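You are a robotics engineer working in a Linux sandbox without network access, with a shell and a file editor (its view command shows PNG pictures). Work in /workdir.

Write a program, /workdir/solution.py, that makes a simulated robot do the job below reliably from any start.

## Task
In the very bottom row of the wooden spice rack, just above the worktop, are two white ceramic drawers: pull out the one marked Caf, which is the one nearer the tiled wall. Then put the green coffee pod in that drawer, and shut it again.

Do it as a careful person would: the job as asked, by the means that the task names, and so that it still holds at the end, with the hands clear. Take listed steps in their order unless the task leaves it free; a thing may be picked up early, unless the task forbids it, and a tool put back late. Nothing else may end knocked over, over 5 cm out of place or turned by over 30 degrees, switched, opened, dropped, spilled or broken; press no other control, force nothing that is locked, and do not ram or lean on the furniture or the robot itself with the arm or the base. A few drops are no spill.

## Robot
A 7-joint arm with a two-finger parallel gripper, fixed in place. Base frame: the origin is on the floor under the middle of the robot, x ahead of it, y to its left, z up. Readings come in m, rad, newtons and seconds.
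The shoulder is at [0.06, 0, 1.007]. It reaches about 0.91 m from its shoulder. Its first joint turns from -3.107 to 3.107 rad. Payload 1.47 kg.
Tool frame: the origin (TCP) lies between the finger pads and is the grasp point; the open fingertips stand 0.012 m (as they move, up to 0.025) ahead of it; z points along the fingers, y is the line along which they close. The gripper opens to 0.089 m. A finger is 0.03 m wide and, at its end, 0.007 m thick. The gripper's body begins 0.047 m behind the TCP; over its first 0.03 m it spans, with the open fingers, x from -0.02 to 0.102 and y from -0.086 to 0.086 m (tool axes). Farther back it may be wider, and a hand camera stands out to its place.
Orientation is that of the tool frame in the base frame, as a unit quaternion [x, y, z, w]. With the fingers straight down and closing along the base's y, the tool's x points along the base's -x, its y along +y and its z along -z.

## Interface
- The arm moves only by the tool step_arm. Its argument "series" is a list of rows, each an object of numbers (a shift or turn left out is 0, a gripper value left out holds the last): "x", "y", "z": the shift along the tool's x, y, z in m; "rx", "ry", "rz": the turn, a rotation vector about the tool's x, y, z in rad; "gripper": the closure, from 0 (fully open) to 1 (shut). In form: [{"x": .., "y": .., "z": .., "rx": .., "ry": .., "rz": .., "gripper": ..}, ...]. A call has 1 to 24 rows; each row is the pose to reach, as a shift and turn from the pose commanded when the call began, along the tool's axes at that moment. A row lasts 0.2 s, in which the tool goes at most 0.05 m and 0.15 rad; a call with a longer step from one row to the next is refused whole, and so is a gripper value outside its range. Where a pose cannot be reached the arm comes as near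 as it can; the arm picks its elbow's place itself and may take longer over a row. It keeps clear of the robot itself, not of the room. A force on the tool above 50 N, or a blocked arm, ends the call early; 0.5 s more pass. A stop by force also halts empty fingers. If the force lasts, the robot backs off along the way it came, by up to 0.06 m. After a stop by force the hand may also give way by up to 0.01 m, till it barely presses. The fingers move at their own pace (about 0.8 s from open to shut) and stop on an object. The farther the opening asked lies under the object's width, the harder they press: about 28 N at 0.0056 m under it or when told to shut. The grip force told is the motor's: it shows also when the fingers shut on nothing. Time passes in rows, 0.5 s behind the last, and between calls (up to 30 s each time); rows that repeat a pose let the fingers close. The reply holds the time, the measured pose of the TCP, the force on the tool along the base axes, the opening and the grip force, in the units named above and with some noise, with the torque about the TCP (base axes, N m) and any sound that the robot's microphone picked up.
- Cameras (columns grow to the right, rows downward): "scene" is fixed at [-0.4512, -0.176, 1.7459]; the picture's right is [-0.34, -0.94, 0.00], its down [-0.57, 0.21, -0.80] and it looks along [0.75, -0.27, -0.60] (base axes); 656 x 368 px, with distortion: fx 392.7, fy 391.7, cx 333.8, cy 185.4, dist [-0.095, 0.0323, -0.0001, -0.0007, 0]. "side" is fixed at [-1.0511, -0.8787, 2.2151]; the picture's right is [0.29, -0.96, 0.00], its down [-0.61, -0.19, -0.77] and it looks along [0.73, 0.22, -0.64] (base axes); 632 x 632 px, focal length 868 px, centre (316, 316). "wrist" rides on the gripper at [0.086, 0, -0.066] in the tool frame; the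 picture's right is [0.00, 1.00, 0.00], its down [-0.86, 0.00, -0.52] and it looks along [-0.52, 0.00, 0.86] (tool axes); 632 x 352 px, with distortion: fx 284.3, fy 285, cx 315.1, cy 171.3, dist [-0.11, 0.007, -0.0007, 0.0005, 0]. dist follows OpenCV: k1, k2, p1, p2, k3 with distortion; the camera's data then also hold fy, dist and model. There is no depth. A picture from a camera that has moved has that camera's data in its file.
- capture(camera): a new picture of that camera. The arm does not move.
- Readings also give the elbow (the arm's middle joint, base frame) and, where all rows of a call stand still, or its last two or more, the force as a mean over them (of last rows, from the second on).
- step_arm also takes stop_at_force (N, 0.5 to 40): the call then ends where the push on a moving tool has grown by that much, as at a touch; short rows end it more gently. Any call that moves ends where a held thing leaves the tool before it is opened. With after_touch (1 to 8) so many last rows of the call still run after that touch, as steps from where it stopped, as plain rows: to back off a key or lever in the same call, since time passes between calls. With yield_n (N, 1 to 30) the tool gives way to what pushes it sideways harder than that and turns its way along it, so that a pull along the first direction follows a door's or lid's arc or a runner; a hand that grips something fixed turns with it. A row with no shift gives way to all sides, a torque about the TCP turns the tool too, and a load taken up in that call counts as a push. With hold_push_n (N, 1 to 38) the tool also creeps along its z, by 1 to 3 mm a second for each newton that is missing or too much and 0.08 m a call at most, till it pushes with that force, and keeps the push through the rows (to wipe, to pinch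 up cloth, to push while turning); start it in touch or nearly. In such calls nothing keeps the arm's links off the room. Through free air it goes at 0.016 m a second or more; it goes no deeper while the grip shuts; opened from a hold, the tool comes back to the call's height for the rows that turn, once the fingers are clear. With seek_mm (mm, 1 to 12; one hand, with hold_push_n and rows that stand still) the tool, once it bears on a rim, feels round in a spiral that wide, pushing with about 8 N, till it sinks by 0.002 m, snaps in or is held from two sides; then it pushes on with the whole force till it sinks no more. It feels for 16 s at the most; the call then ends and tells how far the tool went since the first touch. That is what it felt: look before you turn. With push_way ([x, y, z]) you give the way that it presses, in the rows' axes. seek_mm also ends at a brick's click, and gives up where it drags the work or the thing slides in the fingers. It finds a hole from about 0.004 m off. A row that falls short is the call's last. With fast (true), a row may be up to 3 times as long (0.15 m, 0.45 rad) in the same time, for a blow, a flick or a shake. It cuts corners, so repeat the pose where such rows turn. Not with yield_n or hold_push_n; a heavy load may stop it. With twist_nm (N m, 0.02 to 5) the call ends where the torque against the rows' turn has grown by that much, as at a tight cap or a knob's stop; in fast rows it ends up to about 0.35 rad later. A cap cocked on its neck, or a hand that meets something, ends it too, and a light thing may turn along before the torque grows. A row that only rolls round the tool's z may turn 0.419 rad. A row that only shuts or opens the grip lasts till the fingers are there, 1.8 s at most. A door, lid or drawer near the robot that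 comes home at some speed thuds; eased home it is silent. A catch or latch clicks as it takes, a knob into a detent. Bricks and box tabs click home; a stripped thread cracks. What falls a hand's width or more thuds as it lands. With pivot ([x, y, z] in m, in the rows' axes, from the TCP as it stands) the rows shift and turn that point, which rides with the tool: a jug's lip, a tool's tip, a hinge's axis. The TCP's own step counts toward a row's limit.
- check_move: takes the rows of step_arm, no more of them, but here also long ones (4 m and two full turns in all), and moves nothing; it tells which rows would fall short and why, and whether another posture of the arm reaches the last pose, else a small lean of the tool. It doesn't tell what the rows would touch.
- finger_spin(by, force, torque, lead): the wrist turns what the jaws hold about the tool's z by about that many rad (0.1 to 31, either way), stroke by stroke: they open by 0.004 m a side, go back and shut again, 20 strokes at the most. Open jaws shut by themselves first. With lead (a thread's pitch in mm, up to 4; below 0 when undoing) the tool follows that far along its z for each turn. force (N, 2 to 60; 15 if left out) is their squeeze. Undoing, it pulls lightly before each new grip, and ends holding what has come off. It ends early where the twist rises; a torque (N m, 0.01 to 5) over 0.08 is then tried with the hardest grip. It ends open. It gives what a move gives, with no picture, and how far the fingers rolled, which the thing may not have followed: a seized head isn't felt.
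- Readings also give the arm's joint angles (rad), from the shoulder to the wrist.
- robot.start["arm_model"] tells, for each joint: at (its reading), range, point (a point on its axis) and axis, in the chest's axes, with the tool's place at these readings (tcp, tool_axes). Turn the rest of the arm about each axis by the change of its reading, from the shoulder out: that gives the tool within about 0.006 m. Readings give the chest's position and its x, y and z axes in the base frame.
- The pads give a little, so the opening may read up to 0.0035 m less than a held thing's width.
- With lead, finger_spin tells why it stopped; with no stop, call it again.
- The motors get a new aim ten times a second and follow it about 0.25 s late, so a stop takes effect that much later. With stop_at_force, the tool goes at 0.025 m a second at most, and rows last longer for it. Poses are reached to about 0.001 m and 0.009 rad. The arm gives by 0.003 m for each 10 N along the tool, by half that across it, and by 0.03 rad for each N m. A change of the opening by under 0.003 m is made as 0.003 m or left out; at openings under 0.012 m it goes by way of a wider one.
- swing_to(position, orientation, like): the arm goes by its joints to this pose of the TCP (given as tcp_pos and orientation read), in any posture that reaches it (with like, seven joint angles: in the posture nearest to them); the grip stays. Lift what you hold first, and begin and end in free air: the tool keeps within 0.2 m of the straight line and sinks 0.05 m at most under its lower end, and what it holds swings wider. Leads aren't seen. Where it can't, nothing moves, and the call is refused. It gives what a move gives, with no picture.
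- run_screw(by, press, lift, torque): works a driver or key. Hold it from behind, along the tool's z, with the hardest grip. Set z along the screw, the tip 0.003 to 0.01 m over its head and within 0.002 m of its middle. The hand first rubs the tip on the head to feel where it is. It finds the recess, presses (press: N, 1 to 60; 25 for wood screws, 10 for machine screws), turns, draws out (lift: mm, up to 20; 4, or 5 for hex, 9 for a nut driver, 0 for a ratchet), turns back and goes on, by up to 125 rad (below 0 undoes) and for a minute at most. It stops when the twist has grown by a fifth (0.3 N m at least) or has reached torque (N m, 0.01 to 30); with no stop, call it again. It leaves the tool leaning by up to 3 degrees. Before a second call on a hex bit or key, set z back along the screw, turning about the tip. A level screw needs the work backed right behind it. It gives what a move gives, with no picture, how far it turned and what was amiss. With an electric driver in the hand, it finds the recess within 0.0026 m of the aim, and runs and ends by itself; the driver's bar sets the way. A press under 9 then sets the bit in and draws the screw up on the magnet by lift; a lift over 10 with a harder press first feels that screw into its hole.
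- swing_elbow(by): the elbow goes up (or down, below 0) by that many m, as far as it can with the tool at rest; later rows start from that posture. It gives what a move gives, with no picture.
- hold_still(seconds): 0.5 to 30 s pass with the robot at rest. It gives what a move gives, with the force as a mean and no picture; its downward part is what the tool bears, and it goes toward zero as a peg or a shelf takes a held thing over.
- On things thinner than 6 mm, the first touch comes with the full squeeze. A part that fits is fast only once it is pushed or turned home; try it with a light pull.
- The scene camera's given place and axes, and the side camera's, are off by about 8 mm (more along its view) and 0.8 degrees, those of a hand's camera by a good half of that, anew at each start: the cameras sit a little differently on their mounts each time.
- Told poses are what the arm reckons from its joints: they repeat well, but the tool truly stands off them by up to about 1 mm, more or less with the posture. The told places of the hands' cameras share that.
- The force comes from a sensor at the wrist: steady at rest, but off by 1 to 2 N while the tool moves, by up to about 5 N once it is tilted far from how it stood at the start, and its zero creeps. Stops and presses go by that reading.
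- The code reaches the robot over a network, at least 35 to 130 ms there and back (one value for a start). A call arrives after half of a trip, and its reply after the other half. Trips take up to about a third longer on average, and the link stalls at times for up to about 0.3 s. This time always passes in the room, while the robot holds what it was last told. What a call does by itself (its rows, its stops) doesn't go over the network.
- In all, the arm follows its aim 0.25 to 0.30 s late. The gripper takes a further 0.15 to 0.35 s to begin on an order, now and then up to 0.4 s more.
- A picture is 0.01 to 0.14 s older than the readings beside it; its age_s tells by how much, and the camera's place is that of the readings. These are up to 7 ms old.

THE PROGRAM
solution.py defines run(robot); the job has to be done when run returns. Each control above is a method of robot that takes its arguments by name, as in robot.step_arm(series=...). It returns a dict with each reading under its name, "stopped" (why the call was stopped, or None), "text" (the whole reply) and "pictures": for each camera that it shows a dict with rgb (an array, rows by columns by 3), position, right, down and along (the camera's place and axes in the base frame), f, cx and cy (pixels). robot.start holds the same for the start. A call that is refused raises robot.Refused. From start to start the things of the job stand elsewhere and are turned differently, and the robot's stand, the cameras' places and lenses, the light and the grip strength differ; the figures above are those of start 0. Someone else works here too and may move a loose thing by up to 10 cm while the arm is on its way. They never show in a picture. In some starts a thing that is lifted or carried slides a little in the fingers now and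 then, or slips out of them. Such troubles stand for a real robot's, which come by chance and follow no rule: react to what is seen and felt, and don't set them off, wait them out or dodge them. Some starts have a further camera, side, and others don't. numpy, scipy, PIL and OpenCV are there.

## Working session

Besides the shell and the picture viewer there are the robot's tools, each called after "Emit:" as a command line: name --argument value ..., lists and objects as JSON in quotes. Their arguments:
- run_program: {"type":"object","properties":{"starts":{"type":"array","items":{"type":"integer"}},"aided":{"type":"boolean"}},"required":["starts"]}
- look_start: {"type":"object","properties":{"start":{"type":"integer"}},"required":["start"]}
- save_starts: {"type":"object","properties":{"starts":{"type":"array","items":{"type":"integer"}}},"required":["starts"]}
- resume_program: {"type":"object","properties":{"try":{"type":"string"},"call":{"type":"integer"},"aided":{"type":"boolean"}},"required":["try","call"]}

Start 0 reads:
clock: 0.0
tcp_pos: [0.278, -0.1593, 1.3493]
orientation: [0.0, 1.0, 0.0, 0.0]
contact_force: [0.0, 0.0, 0.0]
ft_torque: [0.0, 0.0, 0.0]
finger_gap: 0.0888
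finger_force: 0.1
joint angles: [-0.489, -0.185, -0.099, 0.998, -0.024, 2.328, 2.538]
elbow: [0.0552, -0.0029, 1.3051]
chest position: [-0.0001, 0.0001, 1.007]
chest axes: [[1.0, -0.0002, 0.0], [0.0002, 1.0, 0.0], [0.0, 0.0, 1.0]]
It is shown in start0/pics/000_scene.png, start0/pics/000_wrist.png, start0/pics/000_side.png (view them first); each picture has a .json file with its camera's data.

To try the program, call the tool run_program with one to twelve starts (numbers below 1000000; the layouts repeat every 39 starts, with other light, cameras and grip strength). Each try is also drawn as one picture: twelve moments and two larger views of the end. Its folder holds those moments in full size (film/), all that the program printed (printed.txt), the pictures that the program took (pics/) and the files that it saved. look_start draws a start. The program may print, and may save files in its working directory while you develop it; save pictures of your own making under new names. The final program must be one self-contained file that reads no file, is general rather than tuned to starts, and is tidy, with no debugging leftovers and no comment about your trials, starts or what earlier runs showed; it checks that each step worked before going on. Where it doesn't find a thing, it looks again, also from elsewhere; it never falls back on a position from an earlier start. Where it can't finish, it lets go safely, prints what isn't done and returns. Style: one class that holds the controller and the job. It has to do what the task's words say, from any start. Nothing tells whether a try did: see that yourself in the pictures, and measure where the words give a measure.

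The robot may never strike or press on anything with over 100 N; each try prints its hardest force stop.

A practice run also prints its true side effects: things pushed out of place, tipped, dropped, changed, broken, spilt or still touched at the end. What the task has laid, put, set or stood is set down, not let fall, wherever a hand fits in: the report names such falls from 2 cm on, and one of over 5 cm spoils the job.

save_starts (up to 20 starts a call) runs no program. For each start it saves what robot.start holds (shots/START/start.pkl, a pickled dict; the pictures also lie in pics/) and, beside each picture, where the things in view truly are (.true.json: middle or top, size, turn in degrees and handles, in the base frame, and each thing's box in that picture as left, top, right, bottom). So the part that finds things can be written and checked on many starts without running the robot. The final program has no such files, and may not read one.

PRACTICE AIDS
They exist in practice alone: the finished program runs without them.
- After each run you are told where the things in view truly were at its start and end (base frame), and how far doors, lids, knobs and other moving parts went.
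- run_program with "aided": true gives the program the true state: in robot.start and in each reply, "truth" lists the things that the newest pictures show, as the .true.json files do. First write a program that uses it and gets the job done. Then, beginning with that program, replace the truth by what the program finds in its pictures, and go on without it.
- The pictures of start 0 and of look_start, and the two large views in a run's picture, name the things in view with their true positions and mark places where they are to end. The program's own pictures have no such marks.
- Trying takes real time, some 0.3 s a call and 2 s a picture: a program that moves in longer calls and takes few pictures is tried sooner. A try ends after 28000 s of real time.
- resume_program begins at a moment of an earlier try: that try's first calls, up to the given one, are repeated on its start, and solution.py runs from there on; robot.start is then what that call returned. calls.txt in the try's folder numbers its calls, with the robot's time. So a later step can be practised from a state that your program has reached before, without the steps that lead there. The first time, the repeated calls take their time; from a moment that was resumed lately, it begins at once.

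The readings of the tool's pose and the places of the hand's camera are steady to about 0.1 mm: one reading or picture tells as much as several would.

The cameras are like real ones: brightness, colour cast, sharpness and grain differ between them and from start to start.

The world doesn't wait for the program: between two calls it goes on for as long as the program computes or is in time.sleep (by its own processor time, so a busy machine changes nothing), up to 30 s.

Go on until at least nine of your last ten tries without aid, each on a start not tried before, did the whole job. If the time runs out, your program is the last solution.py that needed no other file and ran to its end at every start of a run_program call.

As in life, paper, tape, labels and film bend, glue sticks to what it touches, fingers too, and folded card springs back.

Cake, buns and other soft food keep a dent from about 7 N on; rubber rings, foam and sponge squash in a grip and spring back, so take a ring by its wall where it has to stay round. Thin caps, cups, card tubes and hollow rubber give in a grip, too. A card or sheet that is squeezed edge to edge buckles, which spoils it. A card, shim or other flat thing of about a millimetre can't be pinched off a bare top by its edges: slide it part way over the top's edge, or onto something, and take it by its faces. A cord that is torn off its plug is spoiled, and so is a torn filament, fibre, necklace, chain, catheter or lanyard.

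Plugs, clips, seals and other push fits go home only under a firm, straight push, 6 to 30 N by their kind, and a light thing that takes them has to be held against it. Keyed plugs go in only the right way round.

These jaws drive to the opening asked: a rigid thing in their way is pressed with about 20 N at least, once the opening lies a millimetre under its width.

```bash
cd /workdir; ls -laR . | head -50; cat start0/pics/*.json; nproc; python3 -V; python3 -c "import cv2, scipy, numpy; print(cv2.__version__, scipy.__version__, numpy.__version__)"
```

```text
.:
total 16
drwxr-xr-x  4 agent agent 4096 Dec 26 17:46 .
drwxr-xr-x 22 root  root  4096 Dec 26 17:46 ..
drwxr-xr-x  2 agent agent 4096 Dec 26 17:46 pics
drwxr-xr-x  3 agent agent 4096 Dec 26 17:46 start0

./pics:
total 8
drwxr-xr-x 2 agent agent 4096 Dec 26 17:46 .
drwxr-xr-x 4 agent agent 4096 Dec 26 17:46 ..

./start0:
total 12
drwxr-xr-x 3 agent agent 4096 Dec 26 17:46 .
drwxr-xr-x 4 agent agent 4096 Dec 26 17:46 ..
drwxr-xr-x 2 agent agent 4096 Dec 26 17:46 pics

./start0/pics:
total 1196
drwxr-xr-x 2 agent agent   4096 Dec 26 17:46 .
drwxr-xr-x 3 agent agent   4096 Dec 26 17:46 ..
-rw-r--r-- 1 agent agent    278 Jan  1  1970 000_scene.json
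-rw-r--r-- 1 agent agent 360248 Jan  1  1970 000_scene.png
-rw-r--r-- 1 agent agent    200 Jan  1  1970 000_side.json
-rw-r--r-- 1 agent agent 557777 Jan  1  1970 000_side.png
-rw-r--r-- 1 agent agent    272 Jan  1  1970 000_wrist.json
-rw-r--r-- 1 agent agent 281143 Jan  1  1970 000_wrist.png
{"position": [-0.4512, -0.176, 1.7459], "right": [-0.3422, -0.9396, 0.0], "down": [-0.5667, 0.2064, -0.7977], "along": [0.7495, -0.273, -0.6031], "f": 392.7, "cx": 333.8, "cy": 185.4, "fy": 391.7, "dist": [-0.095, 0.0323, -0.0001, -0.0007, 0], "model": "radial", "age_s": 0.042}{"position": [-1.0511, -0.8787, 2.2151], "right": [0.2911, -0.9567, 0.0], "down": [-0.6141, -0.1869, -0.7668], "along": [0.7336, 0.2232, -0.6419], "f": 868.2, "cx": 316.0, "cy": 316.0, "age_s": 0.084}{"position": [0.1908, -0.1583, 1.4158], "right": [0.0019, 1.0, 0.0018], "down": [0.8558, -0.0025, 0.5173], "along": [0.5173, 0.0005, -0.8558], "f": 284.3, "cx": 315.1, "cy": 171.3, "fy": 285.0, "dist": [-0.11, 0.007, -0.0007, 0.0005, 0], "model": "radial", "age_s": 0.033}2
Python 3.13.15
4.12.0 1.16.1 2.3.5
```

View /workdir/start0/pics/000_scene.png

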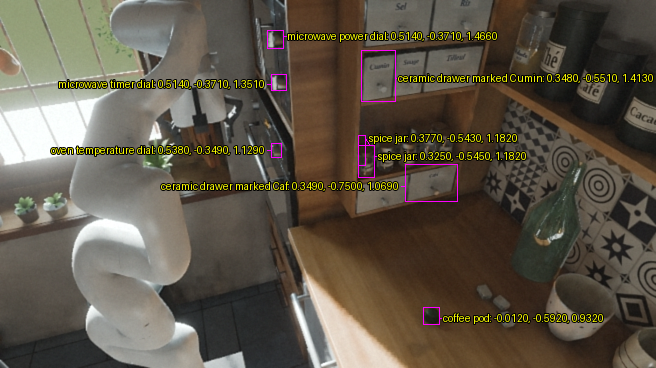

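View /workdir/start0/pics/000_wrist.png

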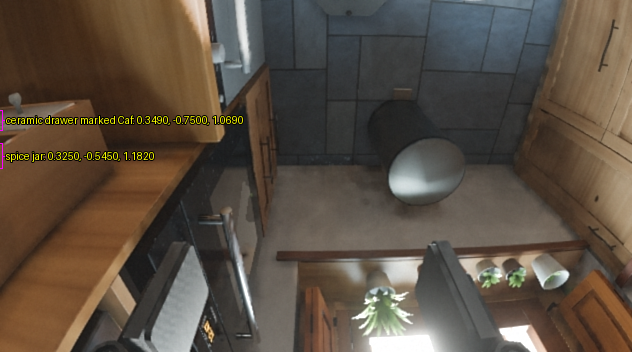

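View /workdir/start0/pics/000_side.png

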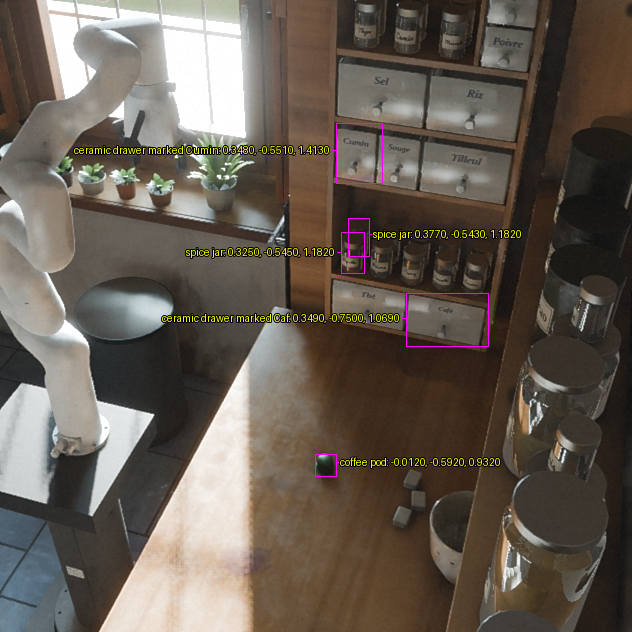

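Emit:
save_starts --starts '[0,1,2,3,4,5,6,7,8,9,10,11,12,13,14,15,16,17,18,19]'

```text
shots/0: start.pkl, pics/000_scene.true.json, pics/000_wrist.true.json, pics/000_side.true.json
shots/1: start.pkl, pics/000_scene.true.json, pics/000_wrist.true.json, pics/000_side.true.json
shots/2: start.pkl, pics/000_scene.true.json, pics/000_wrist.true.json, pics/000_side.true.json
shots/3: start.pkl, pics/000_scene.true.json, pics/000_wrist.true.json, pics/000_side.true.json
shots/4: start.pkl, pics/000_scene.true.json, pics/000_wrist.true.json, pics/000_side.true.json
shots/5: start.pkl, pics/000_scene.true.json, pics/000_wrist.true.json, pics/000_side.true.json
shots/6: start.pkl, pics/000_scene.true.json, pics/000_wrist.true.json, pics/000_side.true.json
shots/7: start.pkl, pics/000_scene.true.json, pics/000_wrist.true.json, pics/000_side.true.json
shots/8: start.pkl, pics/000_scene.true.json, pics/000_wrist.true.json, pics/000_side.true.json
shots/9: start.pkl, pics/000_scene.true.json, pics/000_wrist.true.json, pics/000_side.true.json
shots/10: start.pkl, pics/000_scene.true.json, pics/000_wrist.true.json, pics/000_side.true.json
shots/11: start.pkl, pics/000_scene.true.json, pics/000_wrist.true.json, pics/000_side.true.json
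shots/12: start.pkl, pics/000_scene.true.json, pics/000_wrist.true.json, pics/000_side.true.json
shots/13: start.pkl, pics/000_scene.true.json, pics/000_wrist.true.json, pics/000_side.true.json
shots/14: start.pkl, pics/000_scene.true.json, pics/000_wrist.true.json, pics/000_side.true.json
shots/15: start.pkl, pics/000_scene.true.json, pics/000_wrist.true.json, pics/000_side.true.json
shots/16: start.pkl, pics/000_scene.true.json, pics/000_wrist.true.json, pics/000_side.true.json
shots/17: start.pkl, pics/000_scene.true.json, pics/000_wrist.true.json, pics/000_side.true.json
shots/18: start.pkl, pics/000_scene.true.json, pics/000_wrist.true.json, pics/000_side.true.json
shots/19: start.pkl, pics/000_scene.true.json, pics/000_wrist.true.json, pics/000_side.true.json
```

```bash
cd /workdir; ls shots/0 shots/0/pics; for f in shots/0/pics/*.true.json; do echo $f; cat $f; echo; done; python3 -c "
import pickle,pprint
s=pickle.load(open('shots/0/start.pkl','rb'))
for k,v in s.items():
    if k=='pictures':
        for c,p in v.items(): print(c,{a:(b if a!='rgb' else b.shape) for a,b in p.items()})
    else: print(k,repr(v))
"
```

```text
shots/0:
pics
start.pkl

shots/0/pics:
000_scene.json
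000_scene.png
000_scene.true.json
000_side.json
000_side.png
000_side.true.json
000_wrist.json
000_wrist.png
000_wrist.true.json
shots/0/pics/000_scene.true.json
{"time_s": 0.0, "things": [{"name": "ceramic drawer marked Caf", "centre": [0.349, -0.75, 1.069], "handles": [[0.272, -0.75, 1.065]], "moves": "slides", "axis": [-1.0, 0.0, 0.0], "now": 0.0, "shut_open": [0.0, 0.085], "box": [405, 164, 457, 201]}, {"name": "coffee pod", "centre": [-0.012, -0.592, 0.932], "size": [0.04, 0.04, 0.024], "yaw": -90.0, "tilt": 0, "foot_top_z": [0.92, 0.944], "box": [423, 307, 439, 324]}, {"name": "microwave timer dial", "centre": [0.514, -0.371, 1.351], "handles": [[0.514, -0.37, 1.351]], "moves": "turns", "axis": [0.0, -1.0, 0.0], "pivot": [0.514, -0.384, 1.351], "now": -0.0, "shut_open": [0.0, 300.0], "box": [271, 74, 286, 90]}, {"name": "microwave power dial", "centre": [0.514, -0.371, 1.466], "handles": [[0.514, -0.37, 1.466]], "moves": "turns", "axis": [0.0, -1.0, 0.0], "pivot": [0.514, -0.384, 1.466], "now": 180.0, "shut_open": [0.0, 180.0], "box": [267, 30, 283, 48]}, {"name": "oven temperature dial", "centre": [0.538, -0.349, 1.129], "handles": [[0.538, -0.346, 1.129]], "moves": "turns", "axis": [0.0, -1.0, 0.0], "pivot": [0.538, -0.36, 1.129], "now": 0.0, "shut_open": [0.0, 260.0], "box": [271, 143, 281, 157]}, {"name": "ceramic drawer marked Cumin", "centre": [0.348, -0.551, 1.413], "handles": [[0.272, -0.551, 1.406]], "moves": "slides", "axis": [-1.0, 0.0, 0.0], "now": 0.0, "shut_open": [0.0, 0.085], "box": [361, 50, 395, 101]}, {"name": "spice jar", "centre": [0.325, -0.545, 1.182], "size": [0.043, 0.043, 0.075], "yaw": -94.0, "tilt": 0, "foot_top_z": [1.145, 1.22], "box": [358, 145, 374, 177]}, {"name": "spice jar", "centre": [0.377, -0.543, 1.182], "size": [0.043, 0.043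, 0.075], "yaw": -93.0, "tilt": 0, "foot_top_z": [1.145, 1.22], "box": [358, 135, 365, 165]}]}
shots/0/pics/000_side.true.json
{"time_s": 0.0, "things": [{"name": "ceramic drawer marked Caf", "centre": [0.349, -0.75, 1.069], "handles": [[0.272, -0.75, 1.065]], "moves": "slides", "axis": [-1.0, 0.0, 0.0], "now": 0.0, "shut_open": [0.0, 0.085], "box": [406, 293, 488, 346]}, {"name": "coffee pod", "centre": [-0.012, -0.592, 0.932], "size": [0.04, 0.04, 0.024], "yaw": -90.0, "tilt": 0, "foot_top_z": [0.92, 0.944], "box": [315, 454, 336, 476]}, {"name": "microwave timer dial", "centre": [0.514, -0.371, 1.351], "handles": [[0.514, -0.37, 1.351]], "moves": "turns", "axis": [0.0, -1.0, 0.0], "pivot": [0.514, -0.384, 1.351], "now": -0.0, "shut_open": [0.0, 300.0]}, {"name": "microwave power dial", "centre": [0.514, -0.371, 1.466], "handles": [[0.514, -0.37, 1.466]], "moves": "turns", "axis": [0.0, -1.0, 0.0], "pivot": [0.514, -0.384, 1.466], "now": 180.0, "shut_open": [0.0, 180.0]}, {"name": "oven temperature dial", "centre": [0.538, -0.349, 1.129], "handles": [[0.538, -0.346, 1.129]], "moves": "turns", "axis": [0.0, -1.0, 0.0], "pivot": [0.538, -0.36, 1.129], "now": 0.0, "shut_open": [0.0, 260.0]}, {"name": "ceramic drawer marked Cumin", "centre": [0.348, -0.551, 1.413], "handles": [[0.272, -0.551, 1.406]], "moves": "slides", "axis": [-1.0, 0.0, 0.0], "now": 0.0, "shut_open": [0.0, 0.085], "box": [336, 123, 382, 183]}, {"name": "spice jar", "centre": [0.325, -0.545, 1.182], "size": [0.043, 0.043, 0.075], "yaw": -94.0, "tilt": 0, "foot_top_z": [1.145, 1.22], "box": [341, 232, 364, 273]}, {"name": "spice jar", "centre": [0.377, -0.543, 1.182], "size": [0.043, 0.043, 0.075], "yaw": -93.0, "tilt": 0, "foot_top_z": [1.145, 1.22], "box": [348, 218, 369, 256]}]}
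shots/0/pics/000_wrist.true.json
{"time_s": 0.0, "things": [{"name": "ceramic drawer marked Caf", "centre": [0.349, -0.75, 1.069], "handles": [[0.272, -0.75, 1.065]], "moves": "slides", "axis": [-1.0, 0.0, 0.0], "now": 0.0, "shut_open": [0.0, 0.085], "box": [-33, 110, 2, 130]}, {"name": "coffee pod", "centre": [-0.012, -0.592, 0.932], "size": [0.04, 0.04, 0.024], "yaw": -90.0, "tilt": 0, "foot_top_z": [0.92, 0.944]}, {"name": "microwave timer dial", "centre": [0.514, -0.371, 1.351], "handles": [[0.514, -0.37, 1.351]], "moves": "turns", "axis": [0.0, -1.0, 0.0], "pivot": [0.514, -0.384, 1.351], "now": -0.0, "shut_open": [0.0, 300.0]}, {"name": "microwave power dial", "centre": [0.514, -0.371, 1.466], "handles": [[0.514, -0.37, 1.466]], "moves": "turns", "axis": [0.0, -1.0, 0.0], "pivot": [0.514, -0.384, 1.466], "now": 180.0, "shut_open": [0.0, 180.0]}, {"name": "oven temperature dial", "centre": [0.538, -0.349, 1.129], "handles": [[0.538, -0.346, 1.129]], "moves": "turns", "axis": [0.0, -1.0, 0.0], "pivot": [0.538, -0.36, 1.129], "now": 0.0, "shut_open": [0.0, 260.0]}, {"name": "ceramic drawer marked Cumin", "centre": [0.348, -0.551, 1.413], "handles": [[0.272, -0.551, 1.406]], "moves": "slides", "axis": [-1.0, 0.0, 0.0], "now": 0.0, "shut_open": [0.0, 0.085]}, {"name": "spice jar", "centre": [0.325, -0.545, 1.182], "size": [0.043, 0.043, 0.075], "yaw": -94.0, "tilt": 0, "foot_top_z": [1.145, 1.22], "box": [-34, 143, 2, 168]}, {"name": "spice jar", "centre": [0.377, -0.543, 1.182], "size": [0.043, 0.043, 0.075], "yaw": -93.0, "tilt": 0, "foot_top_z": [1.145, 1.22]}]}
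stopped None
text 'clock: 0.0\ntcp_pos: [0.278, -0.1593, 1.3493]\norientation: [0.0, 1.0, 0.0, 0.0]\ncontact_force: [0.0, 0.0, 0.0]\nft_torque: [0.0, 0.0, 0.0]\nfinger_gap: 0.0888\nfinger_force: 0.1\njoint angles: [-0.489, -0.185, -0.099, 0.998, -0.024, 2.328, 2.538]\nelbow: [0.0552, -0.0029, 1.3051]\nchest position: [-0.0001, 0.0001, 1.007]\nchest axes: [[1.0, -0.0002, 0.0], [0.0002, 1.0, 0.0], [0.0, 0.0, 1.0]]'
clock 0.0
tcp_pos [0.278, -0.1593, 1.3493]
orientation [0.0, 1.0, 0.0, 0.0]
contact_force [0.0, 0.0, 0.0]
ft_torque [0.0, 0.0, 0.0]
finger_gap 0.0888
finger_force 0.1
joint angles [-0.489, -0.185, -0.099, 0.998, -0.024, 2.328, 2.538]
elbow [0.0552, -0.0029, 1.3051]
chest position [-0.0001, 0.0001, 1.007]
chest axes [[1.0, -0.0002, 0.0], [0.0002, 1.0, 0.0], [0.0, 0.0, 1.0]]
scene {'position': array([-0.4512, -0.176 ,  1.7459]), 'right': array([-0.3422, -0.9396,  0.    ]), 'down': array([-0.5667,  0.2064, -0.7977]), 'along': array([ 0.7495, -0.273 , -0.6031]), 'f': 392.7, 'cx': 333.8, 'cy': 185.4, 'fy': 391.7, 'dist': array([-0.095 ,  0.0323, -0.0001, -0.0007,  0.    ]), 'model': 'radial', 'age_s': 0.042, 'rgb': (368, 656, 3)}
wrist {'position': array([ 0.1908, -0.1583,  1.4158]), 'right': array([0.0019, 1.    , 0.0018]), 'down': array([ 0.8558, -0.0025,  0.5173]), 'along': array([ 5.173e-01,  5.000e-04, -8.558e-01]), 'f': 284.3, 'cx': 315.1, 'cy': 171.3, 'fy': 285.0, 'dist': array([-0.11  ,  0.007 , -0.0007,  0.0005,  0.    ]), 'model': 'radial', 'age_s': 0.033, 'rgb': (352, 632, 3)}
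side {'position': array([-1.0511, -0.8787,  2.2151]), 'right': array([ 0.2911, -0.9567,  0.    ]), 'down': array([-0.6141, -0.1869, -0.7668]), 'along': array([ 0.7336,  0.2232, -0.6419]), 'f': 868.2, 'cx': 316.0, 'cy': 316.0, 'age_s': 0.084, 'rgb': (632, 632, 3)}
arm_model {'at': [-0.48887, -0.18535, -0.09913, 0.9978, -0.02443, 2.32757, 2.53858], 'range': [[-3.05433, 3.05433], [-2.02458, 2.05949], [-3.05433, 3.05433], [-0.05236, 3.15905], [-3.05433, 3.05433], [-1.65806, 3.10669], [-3.05433, 3.05433]], 'point': [[0.06, 0.0, 0.0], [0.06, 0.0, 0.0], [0.0123, 0.0254, 0.288], [0.0552, -0.0033, 0.2976], [0.2152, -0.116, 0.5892], [0.2152, -0.116, 0.5892], [0.2778, -0.1591, 0.4922]], 'axis': [[0.0, 0.0, 1.0], [0.4696, 0.8829, 0.0], [-0.1627, 0.0866, 0.9829], [0.5532, 0.8328, 0.0183], [0.5983, -0.4125, 0.687], [0.5673, 0.8235, 0.0005], [0.0007, 0.0001, -1.0]], 'slides': [False, False, False, False, False, False, False], 'tcp': [0.2779, -0.1591, 0.3424], 'tool_axes': [[-1.0, 0.0001, -0.0007], [0.0001, 1.0, 0.0001], [0.0007, 0.0001, -1.0]]}
```

Emit:
save_starts --starts '[20,21,22,23,24,25,26,27,28,29]'

```text
shots/20: start.pkl, pics/000_scene.true.json, pics/000_wrist.true.json, pics/000_side.true.json
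shots/21: start.pkl, pics/000_scene.true.json, pics/000_wrist.true.json, pics/000_side.true.json
shots/22: start.pkl, pics/000_scene.true.json, pics/000_wrist.true.json, pics/000_side.true.json
shots/23: start.pkl, pics/000_scene.true.json, pics/000_wrist.true.json, pics/000_side.true.json
shots/24: start.pkl, pics/000_scene.true.json, pics/000_wrist.true.json, pics/000_side.true.json
shots/25: start.pkl, pics/000_scene.true.json, pics/000_wrist.true.json, pics/000_side.true.json
shots/26: start.pkl, pics/000_scene.true.json, pics/000_wrist.true.json, pics/000_side.true.json
shots/27: start.pkl, pics/000_scene.true.json, pics/000_wrist.true.json, pics/000_side.true.json
shots/28: start.pkl, pics/000_scene.true.json, pics/000_wrist.true.json, pics/000_side.true.json
shots/29: start.pkl, pics/000_scene.true.json, pics/000_wrist.true.json, pics/000_side.true.json
```

```bash
cd /workdir; cat > summ.py <<'E'
import pickle,json,glob,numpy as np,cv2
np.set_printoptions(precision=3,suppress=True,linewidth=200)
ids=sorted(int(d.split('/')[1]) for d in glob.glob('shots/*'))
for i in ids:
    s=pickle.load(open(f'shots/{i}/start.pkl','rb'))
    t=json.load(open(f'shots/{i}/pics/000_scene.true.json'))['things']
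    d=[x for x in t if 'Caf' in x['name']]; p=[x for x in t if 'pod' in x['name']]
    print(i,list(s['pictures']),'tcp',s['tcp_pos'],'chest',s['chest position'][2],'cam',s['pictures']['scene']['position'],s['pictures']['scene']['along'],s['pictures']['scene']['f'],s['pictures']['scene']['rgb'].shape)
    for x in d: print('    ',x['handles'],x['axis'],x['now'],x['shut_open'],x.get('box'))
    for x in p: print('    ',x['name'],x['centre'],x['size'],x['tilt'],x['foot_top_z'],x.get('box'))
    print('    ',[x['name'] for x in t if 'Caf' not in x['name'] and 'dial' not in x['name']])
E
python3 summ.py
```

```text
0 ['scene', 'wrist', 'side'] tcp [0.278, -0.1593, 1.3493] chest 1.007 cam [-0.451 -0.176  1.746] [ 0.75  -0.273 -0.603] 392.7 (368, 656, 3)
     [[0.272, -0.75, 1.065]] [-1.0, 0.0, 0.0] 0.0 [0.0, 0.085] [405, 164, 457, 201]
     coffee pod [-0.012, -0.592, 0.932] [0.04, 0.04, 0.024] 0 [0.92, 0.944] [423, 307, 439, 324]
     ['coffee pod', 'ceramic drawer marked Cumin', 'spice jar', 'spice jar']
1 ['scene', 'wrist', 'side'] tcp [0.0493, -0.3166, 1.3189] chest 1.007 cam [-0.256 -0.752  1.686] [ 0.674  0.412 -0.613] 395.3 (368, 656, 3)
     [[0.422, -0.6, 1.065]] [-1.0, 0.0, 0.0] 0.0 [0.0, 0.085] [403, 181, 475, 236]
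     coffee pod [0.201, -0.558, 0.932] [0.04, 0.04, 0.024] 0 [0.92, 0.944] [356, 307, 374, 326]
     ['coffee pod']
2 ['scene', 'wrist', 'side'] tcp [0.1431, -0.2865, 1.3186] chest 1.0069 cam [-0.508 -0.798  1.622] [ 0.76   0.415 -0.501] 413.7 (368, 656, 3)
     [[0.322, -0.7, 1.065]] [-1.0, 0.0, 0.0] 0.0 [0.0, 0.085] [443, 189, 517, 242]
     coffee pod [-0.006, -0.44, 0.932] [0.04, 0.04, 0.024] 0 [0.92, 0.944] [295, 312, 314, 332]
     ['coffee pod', 'spice jar', 'ceramic drawer marked Cumin', 'spice jar', 'spice jar', 'ceramic drawer marked Sauge', 'spice jar', 'ceramic drawer marked Sel', 'spice jar', 'ceramic drawer marked Th']
3 ['scene', 'wrist', 'side'] tcp [0.3061, -0.095, 1.319] chest 1.0071 cam [-0.494 -0.472  2.031] [ 0.712  0.098 -0.695] 462.4 (368, 656, 3)
     [[0.422, -0.6, 1.065]] [-1.0, 0.0, 0.0] 0.0 [0.0, 0.085] [399, 183, 457, 213]
     coffee pod [0.269, -0.435, 0.932] [0.04, 0.04, 0.024] 0 [0.92, 0.944] [354, 267, 368, 281]
     ['coffee pod', 'spice jar', 'ceramic drawer marked Cumin', 'spice jar', 'spice jar', 'ceramic drawer marked Sauge', 'spice jar']
4 ['scene', 'wrist', 'side'] tcp [0.2097, -0.2421, 1.3191] chest 1.0068 cam [-0.147 -0.578  1.834] [ 0.566  0.428 -0.705] 339.5 (368, 656, 3)
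     [[0.722, -0.267, 1.065]] [-0.71, -0.71, 0.0] 0.0 [0.0, 0.085] [393, 142, 441, 168]
     coffee pod [0.19, -0.349, 0.932] [0.04, 0.04, 0.024] 0 [0.92, 0.944] [339, 306, 353, 321]
     ['coffee pod']
5 ['scene', 'wrist', 'side'] tcp [0.3086, 0.0873, 1.3183] chest 1.0069 cam [ 0.769 -0.446  1.663] [-0.366  0.736 -0.569] 419.8 (368, 656, 3)
     [[0.7, 0.272, 1.065]] [0.0, -1.0, 0.0] 0.0 [0.0, 0.085] [426, 201, 504, 256]
     coffee pod [0.484, 0.032, 0.932] [0.04, 0.04, 0.024] 0 [0.92, 0.944] [310, 320, 329, 341]
     ['coffee pod', 'spice jar', 'ceramic drawer marked Cumin', 'spice jar', 'spice jar', 'ceramic drawer marked Sauge', 'spice jar', 'ceramic drawer marked Sel', 'spice jar', 'ceramic drawer marked Th', 'spice jar']
6 ['scene', 'wrist', 'side'] tcp [0.3072, 0.0906, 1.3189] chest 1.007 cam [-0.068 -0.893  2.13 ] [ 0.373  0.545 -0.751] 462.4 (368, 656, 3)
     [[0.722, -0.267, 1.065]] [-0.71, -0.71, 0.0] 0.0 [0.0, 0.085] [406, 154, 460, 182]
     coffee pod [0.251, -0.357, 0.932] [0.04, 0.04, 0.024] 0 [0.92, 0.944] [316, 292, 329, 306]
     ['coffee pod', 'ceramic drawer marked Cumin', 'spice jar', 'spice jar', 'spice jar']
7 ['scene', 'wrist', 'side'] tcp [0.2422, -0.209, 1.3398] chest 1.007 cam [ 0.231 -0.737  1.82 ] [ 0.236  0.642 -0.729] 462.4 (368, 656, 3)
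     [[0.687, -0.302, 1.065]] [-0.71, -0.71, 0.0] 0.0 [0.0, 0.085] [443, 189, 527, 244]
     coffee pod [0.307, -0.254, 0.932] [0.04, 0.04, 0.024] 0 [0.92, 0.944] [289, 291, 307, 310]
     ['coffee pod', 'ceramic drawer marked Cumin', 'spice jar', 'spice jar', 'ceramic drawer marked Sauge', 'spice jar', 'ceramic drawer marked Sel']
8 ['scene', 'wrist', 'side'] tcp [-0.0899, -0.3072, 1.3186] chest 1.007 cam [-0.804 -0.49   1.845] [ 0.864  0.014 -0.504] 462.4 (368, 656, 3)
     [[0.322, -0.7, 1.065]] [-1.0, 0.0, 0.0] 0.0 [0.0, 0.085] [381, 192, 437, 223]
     coffee pod [0.236, -0.67, 0.932] [0.04, 0.04, 0.024] 0 [0.92, 0.944] [391, 265, 405, 279]
     ['coffee pod']
9 ['scene', 'wrist', 'side'] tcp [0.2436, -0.2091, 1.3185] chest 1.0069 cam [ 0.284 -0.891  1.723] [ 0.138  0.803 -0.579] 462.4 (368, 656, 3)
     [[0.722, -0.267, 1.065]] [-0.71, -0.71, 0.0] 0.0 [0.0, 0.085] [461, 207, 543, 270]
     coffee pod [0.233, -0.218, 0.932] [0.04, 0.04, 0.024] 0 [0.92, 0.944] [252, 300, 271, 319]
     ['coffee pod', 'spice jar', 'ceramic drawer marked Cumin', 'spice jar']
10 ['scene', 'wrist', 'side'] tcp [0.254, -0.1956, 1.319] chest 1.007 cam [-0.277 -0.339  1.913] [ 0.589 -0.024 -0.808] 345.7 (368, 656, 3)
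     [[0.422, -0.6, 1.065]] [-1.0, 0.0, 0.0] 0.0 [0.0, 0.085] [382, 141, 435, 164]
     coffee pod [0.046, -0.357, 0.932] [0.04, 0.04, 0.024] 0 [0.92, 0.944] [329, 287, 343, 302]
     ['coffee pod', 'spice jar', 'ceramic drawer marked Cumin', 'spice jar', 'spice jar', 'ceramic drawer marked Sauge', 'spice jar', 'ceramic drawer marked Sel', 'spice jar', 'ceramic drawer marked Th', 'spice jar']
11 ['scene', 'wrist', 'side'] tcp [-0.0416, -0.3175, 1.3191] chest 1.007 cam [-0.26  -0.727  1.792] [ 0.666  0.337 -0.665] 462.4 (368, 656, 3)
     [[0.422, -0.6, 1.065]] [-1.0, 0.0, 0.0] 0.0 [0.0, 0.085] [399, 186, 475, 241]
     coffee pod [0.25, -0.5, 0.932] [0.04, 0.04, 0.024] 0 [0.92, 0.944] [342, 297, 360, 315]
     ['coffee pod']
12 ['scene', 'wrist', 'side'] tcp [0.3161, 0.0522, 1.3187] chest 1.0069 cam [ 0.509 -0.421  1.842] [-0.012  0.668 -0.744] 357.3 (368, 656, 3)
     [[0.75, 0.322, 1.065]] [0.0, -1.0, 0.0] 0.0 [0.0, 0.085] [393, 151, 449, 177]
     coffee pod [0.524, -0.059, 0.932] [0.04, 0.04, 0.024] 0 [0.92, 0.944] [336, 305, 351, 321]
     ['coffee pod', 'spice jar', 'ceramic drawer marked Cumin']
13 ['scene', 'wrist', 'side'] tcp [-0.0311, -0.3187, 1.3186] chest 1.0069 cam [-0.357 -0.594  1.752] [ 0.748  0.243 -0.617] 453.2 (368, 656, 3)
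     [[0.422, -0.6, 1.065]] [-1.0, 0.0, 0.0] 0.0 [0.0, 0.085] [411, 186, 485, 233]
     coffee pod [0.199, -0.407, 0.932] [0.04, 0.04, 0.024] 0 [0.92, 0.944] [323, 309, 341, 328]
     ['coffee pod']
14 ['scene', 'wrist', 'side'] tcp [0.2737, -0.1669, 1.3191] chest 1.0069 cam [-0.381 -0.838  1.76 ] [ 0.634  0.459 -0.622] 462.4 (368, 656, 3)
     [[0.372, -0.7, 1.065]] [-1.0, 0.0, 0.0] 0.0 [0.0, 0.085] [459, 190, 540, 252]
     coffee pod [0.02, -0.365, 0.932] [0.04, 0.04, 0.024] 0 [0.92, 0.944] [257, 297, 275, 318]
     ['coffee pod', 'spice jar', 'ceramic drawer marked Cumin', 'spice jar', 'spice jar']
15 ['scene', 'wrist', 'side'] tcp [0.2534, -0.1958, 1.3408] chest 1.0069 cam [ 0.356 -0.625  1.83 ] [ 0.271  0.564 -0.78 ] 462.4 (368, 656, 3)
     [[0.722, -0.267, 1.065]] [-0.71, -0.71, 0.0] 0.0 [0.0, 0.085] [380, 197, 465, 248]
     coffee pod [0.557, -0.266, 0.932] [0.04, 0.04, 0.024] 0 [0.92, 0.944] [329, 292, 348, 312]
     ['coffee pod', 'ceramic drawer marked Cumin', 'spice jar', 'spice jar', 'ceramic drawer marked Sauge']
16 ['scene', 'wrist', 'side'] tcp [0.3007, -0.1089, 1.3193] chest 1.0071 cam [-0.147 -0.378  1.83 ] [ 0.668  0.025 -0.744] 462.4 (368, 656, 3)
     [[0.422, -0.6, 1.065]] [-1.0, 0.0, 0.0] 0.0 [0.0, 0.085] [415, 193, 498, 228]
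     coffee pod [0.327, -0.372, 0.932] [0.04, 0.04, 0.024] 0 [0.92, 0.944] [336, 287, 354, 306]
     ['coffee pod', 'spice jar', 'ceramic drawer marked Cumin', 'spice jar', 'spice jar', 'ceramic drawer marked Sauge', 'spice jar', 'ceramic drawer marked Sel']
17 ['scene', 'wrist', 'side'] tcp [0.2865, -0.1422, 1.3186] chest 1.0069 cam [ 0.202 -0.978  2.161] [ 0.202  0.57  -0.797] 462.4 (368, 656, 3)
     [[0.758, -0.302, 1.065]] [-0.71, -0.71, 0.0] 0.0 [0.0, 0.085] [417, 155, 472, 193]
     coffee pod [0.317, -0.426, 0.932] [0.04, 0.04, 0.024] 0 [0.92, 0.944] [305, 276, 318, 291]
     ['coffee pod', 'spice jar', 'ceramic drawer marked Cumin', 'spice jar', 'spice jar']
18 ['scene', 'wrist', 'side'] tcp [0.285, -0.146, 1.3194] chest 1.0067 cam [-0.021 -0.59   1.572] [ 0.675  0.576 -0.461] 392.7 (368, 656, 3)
     [[0.722, -0.267, 1.065]] [-0.71, -0.71, 0.0] 0.0 [0.0, 0.085] [403, 195, 471, 234]
     coffee pod [0.465, -0.2, 0.932] [0.04, 0.04, 0.024] 0 [0.92, 0.944] [341, 307, 359, 326]
     ['coffee pod', 'spice jar', 'ceramic drawer marked Cumin', 'spice jar', 'spice jar', 'ceramic drawer marked Sauge', 'spice jar', 'ceramic drawer marked Sel', 'spice jar']
19 ['scene', 'wrist', 'side'] tcp [0.2274, -0.2252, 1.3192] chest 1.0071 cam [-0.376 -0.413  1.733] [ 0.773  0.011 -0.634] 366.1 (368, 656, 3)
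     [[0.422, -0.6, 1.065]] [-1.0, 0.0, 0.0] 0.0 [0.0, 0.085] [378, 163, 436, 192]
     coffee pod [0.105, -0.548, 0.932] [0.04, 0.04, 0.024] 0 [0.92, 0.944] [388, 305, 404, 323]
     ['coffee pod', 'spice jar', 'ceramic drawer marked Cumin', 'spice jar', 'spice jar', 'ceramic drawer marked Sauge', 'spice jar', 'ceramic drawer marked Sel', 'spice jar', 'ceramic drawer marked Th', 'spice jar']
20 ['scene', 'wrist', 'side'] tcp [0.3188, 0.0282, 1.3192] chest 1.0069 cam [-0.333 -0.7    2.079] [ 0.608  0.346 -0.714] 462.4 (368, 656, 3)
     [[0.687, -0.302, 1.065]] [-0.71, -0.71, 0.0] 0.0 [0.0, 0.085] [357, 141, 405, 173]
     coffee pod [0.258, -0.455, 0.932] [0.04, 0.04, 0.024] 0 [0.92, 0.944] [358, 305, 371, 320]
     ['coffee pod', 'ceramic drawer marked Cumin', 'spice jar', 'spice jar', 'spice jar', 'ceramic drawer marked Sauge', 'spice jar', 'ceramic drawer marked Sel', 'ceramic drawer marked Th', 'spice jar']
21 ['scene', 'wrist', 'side'] tcp [0.127, -0.294, 1.3188] chest 1.0072 cam [-0.31  -0.365  1.648] [ 0.819 -0.17  -0.549] 417.9 (368, 656, 3)
     [[0.322, -0.7, 1.065]] [-1.0, 0.0, 0.0] 0.0 [0.0, 0.085] [388, 195, 461, 239]
     coffee pod [0.231, -0.661, 0.932] [0.04, 0.04, 0.024] 0 [0.92, 0.944] [409, 297, 428, 317]
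     ['coffee pod', 'spice jar', 'ceramic drawer marked Cumin', 'spice jar', 'spice jar', 'ceramic drawer marked Sauge', 'spice jar', 'ceramic drawer marked Sel', 'spice jar', 'ceramic drawer marked Th']
22 ['scene', 'wrist', 'side'] tcp [0.0953, -0.3063, 1.3415] chest 1.0069 cam [-0.284 -0.511  1.78 ] [ 0.741  0.215 -0.636] 462.4 (368, 656, 3)
     [[0.422, -0.6, 1.065]] [-1.0, 0.0, 0.0] 0.0 [0.0, 0.085] [433, 208, 515, 257]
     coffee pod [0.313, -0.246, 0.932] [0.04, 0.04, 0.024] 0 [0.92, 0.944] [288, 278, 305, 297]
     ['coffee pod', 'ceramic drawer marked Cumin', 'spice jar', 'spice jar', 'ceramic drawer marked Sauge']
23 ['scene', 'wrist', 'side'] tcp [0.1408, -0.2876, 1.3189] chest 1.0071 cam [-0.193 -0.734  1.713] [ 0.665  0.451 -0.595] 462.4 (368, 656, 3)
     [[0.422, -0.6, 1.065]] [-1.0, 0.0, 0.0] 0.0 [0.0, 0.085] [418, 233, 506, 304]
     coffee pod [0.315, -0.307, 0.932] [0.04, 0.04, 0.024] 0 [0.92, 0.944] [285, 291, 304, 310]
     ['coffee pod', 'spice jar', 'ceramic drawer marked Cumin', 'spice jar', 'ceramic drawer marked Sauge', 'spice jar', 'spice jar', 'spice jar', 'ceramic drawer marked Sel']
24 ['scene', 'wrist', 'side'] tcp [0.3184, 0.0653, 1.2304] chest 1.0068 cam [ 0.783 -0.332  2.044] [-0.499  0.577 -0.647] 462.4 (368, 656, 3)
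     [[0.196, 0.793, 1.065]] [0.71, -0.71, 0.0] 0.0 [0.0, 0.085] [393, 152, 440, 177]
     coffee pod [0.257, 0.247, 0.932] [0.04, 0.04, 0.024] 0 [0.92, 0.944] [321, 300, 334, 314]
     ['coffee pod']
25 ['scene', 'wrist', 'side'] tcp [0.3643, 0.1644, 1.319] chest 1.0069 cam [ 0.125 -0.983  1.852] [ 0.38   0.741 -0.554] 462.4 (368, 656, 3)
     [[0.758, -0.232, 1.065]] [-0.71, -0.71, 0.0] 0.0 [0.0, 0.085] [395, 202, 455, 241]
     coffee pod [0.549, -0.168, 0.932] [0.04, 0.04, 0.024] 0 [0.92, 0.944] [336, 271, 349, 287]
     ['coffee pod', 'ceramic drawer marked Cumin', 'spice jar', 'spice jar', 'spice jar']
26 ['scene', 'wrist', 'side'] tcp [0.3188, 0.0269, 1.3188] chest 1.0071 cam [-0.056 -0.884  1.69 ] [ 0.437  0.688 -0.579] 347.1 (368, 656, 3)
     [[0.722, -0.267, 1.065]] [-0.71, -0.71, 0.0] 0.0 [0.0, 0.085] [409, 144, 461, 176]
     coffee pod [0.216, -0.463, 0.932] [0.04, 0.04, 0.024] 0 [0.92, 0.944] [328, 304, 344, 321]
     ['coffee pod', 'spice jar', 'ceramic drawer marked Cumin', 'spice jar', 'spice jar', 'ceramic drawer marked Sauge', 'spice jar', 'ceramic drawer marked Sel', 'ceramic drawer marked Th']
27 ['scene', 'wrist', 'side'] tcp [0.2303, -0.2227, 1.3188] chest 1.007 cam [ 0.09  -0.695  1.667] [ 0.51   0.632 -0.584] 377.7 (368, 656, 3)
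     [[0.722, -0.267, 1.065]] [-0.71, -0.71, 0.0] 0.0 [0.0, 0.085] [396, 190, 463, 226]
     coffee pod [0.445, -0.322, 0.932] [0.04, 0.04, 0.024] 0 [0.92, 0.944] [349, 319, 367, 338]
     ['coffee pod', 'spice jar', 'ceramic drawer marked Cumin']
28 ['scene', 'wrist', 'side'] tcp [0.0689, -0.3132, 1.3188] chest 1.0069 cam [-0.707 -0.632  1.877] [ 0.792  0.236 -0.562] 462.4 (368, 656, 3)
     [[0.422, -0.6, 1.065]] [-1.0, 0.0, 0.0] 0.0 [0.0, 0.085] [400, 185, 455, 221]
     coffee pod [0.119, -0.355, 0.932] [0.04, 0.04, 0.024] 0 [0.92, 0.944] [308, 293, 323, 309]
     ['coffee pod', 'spice jar', 'ceramic drawer marked Cumin']
29 ['scene', 'wrist', 'side'] tcp [0.0955, -0.3054, 1.3187] chest 1.0071 cam [-0.313 -0.409  1.627] [ 0.868 -0.026 -0.495] 445.9 (368, 656, 3)
     [[0.422, -0.6, 1.065]] [-1.0, 0.0, 0.0] 0.0 [0.0, 0.085] [380, 204, 459, 245]
     coffee pod [0.36, -0.597, 0.932] [0.04, 0.04, 0.024] 0 [0.92, 0.944] [410, 299, 430, 319]
     ['coffee pod', 'spice jar', 'ceramic drawer marked Cumin', 'spice jar', 'ceramic drawer marked Sauge']
```

```bash
cd /workdir; mkdir -p viz; cat > mont.py <<'E'
import pickle,sys,numpy as np,cv2
def mont(ims,cols):
    h=max(i.shape[0] for i in ims);w=max(i.shape[1] for i in ims)
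    rows=(len(ims)+cols-1)//cols
    o=np.zeros((rows*h,cols*w,3),np.uint8)
    for k,i in enumerate(ims):
        o[k//cols*h:k//cols*h+i.shape[0],k%cols*w:k%cols*w+i.shape[1]]=i
    return o
if __name__=='__main__':
    cam=sys.argv[1]; ids=[int(a) for a in sys.argv[3:]]
    ims=[]
    for i in ids:
        s=pickle.load(open(f'shots/{i}/start.pkl','rb'))
        im=s['pictures'][cam]['rgb'][:,:,::-1].copy()
        cv2.putText(im,str(i),(5,25),0,0.8,(0,255,255),2)
        ims.append(im)
    cv2.imwrite(sys.argv[2],mont(ims,3))
E
python3 mont.py scene viz/a.png 0 1 2 3 4 5 6 7 8 9 10 11; python3 mont.py scene viz/b.png 12 13 14 15 16 17 18 19 20 21 22 23;python3 mont.py scene viz/c.png 24 25 26 27 28 29
```

```text
(no output)
```

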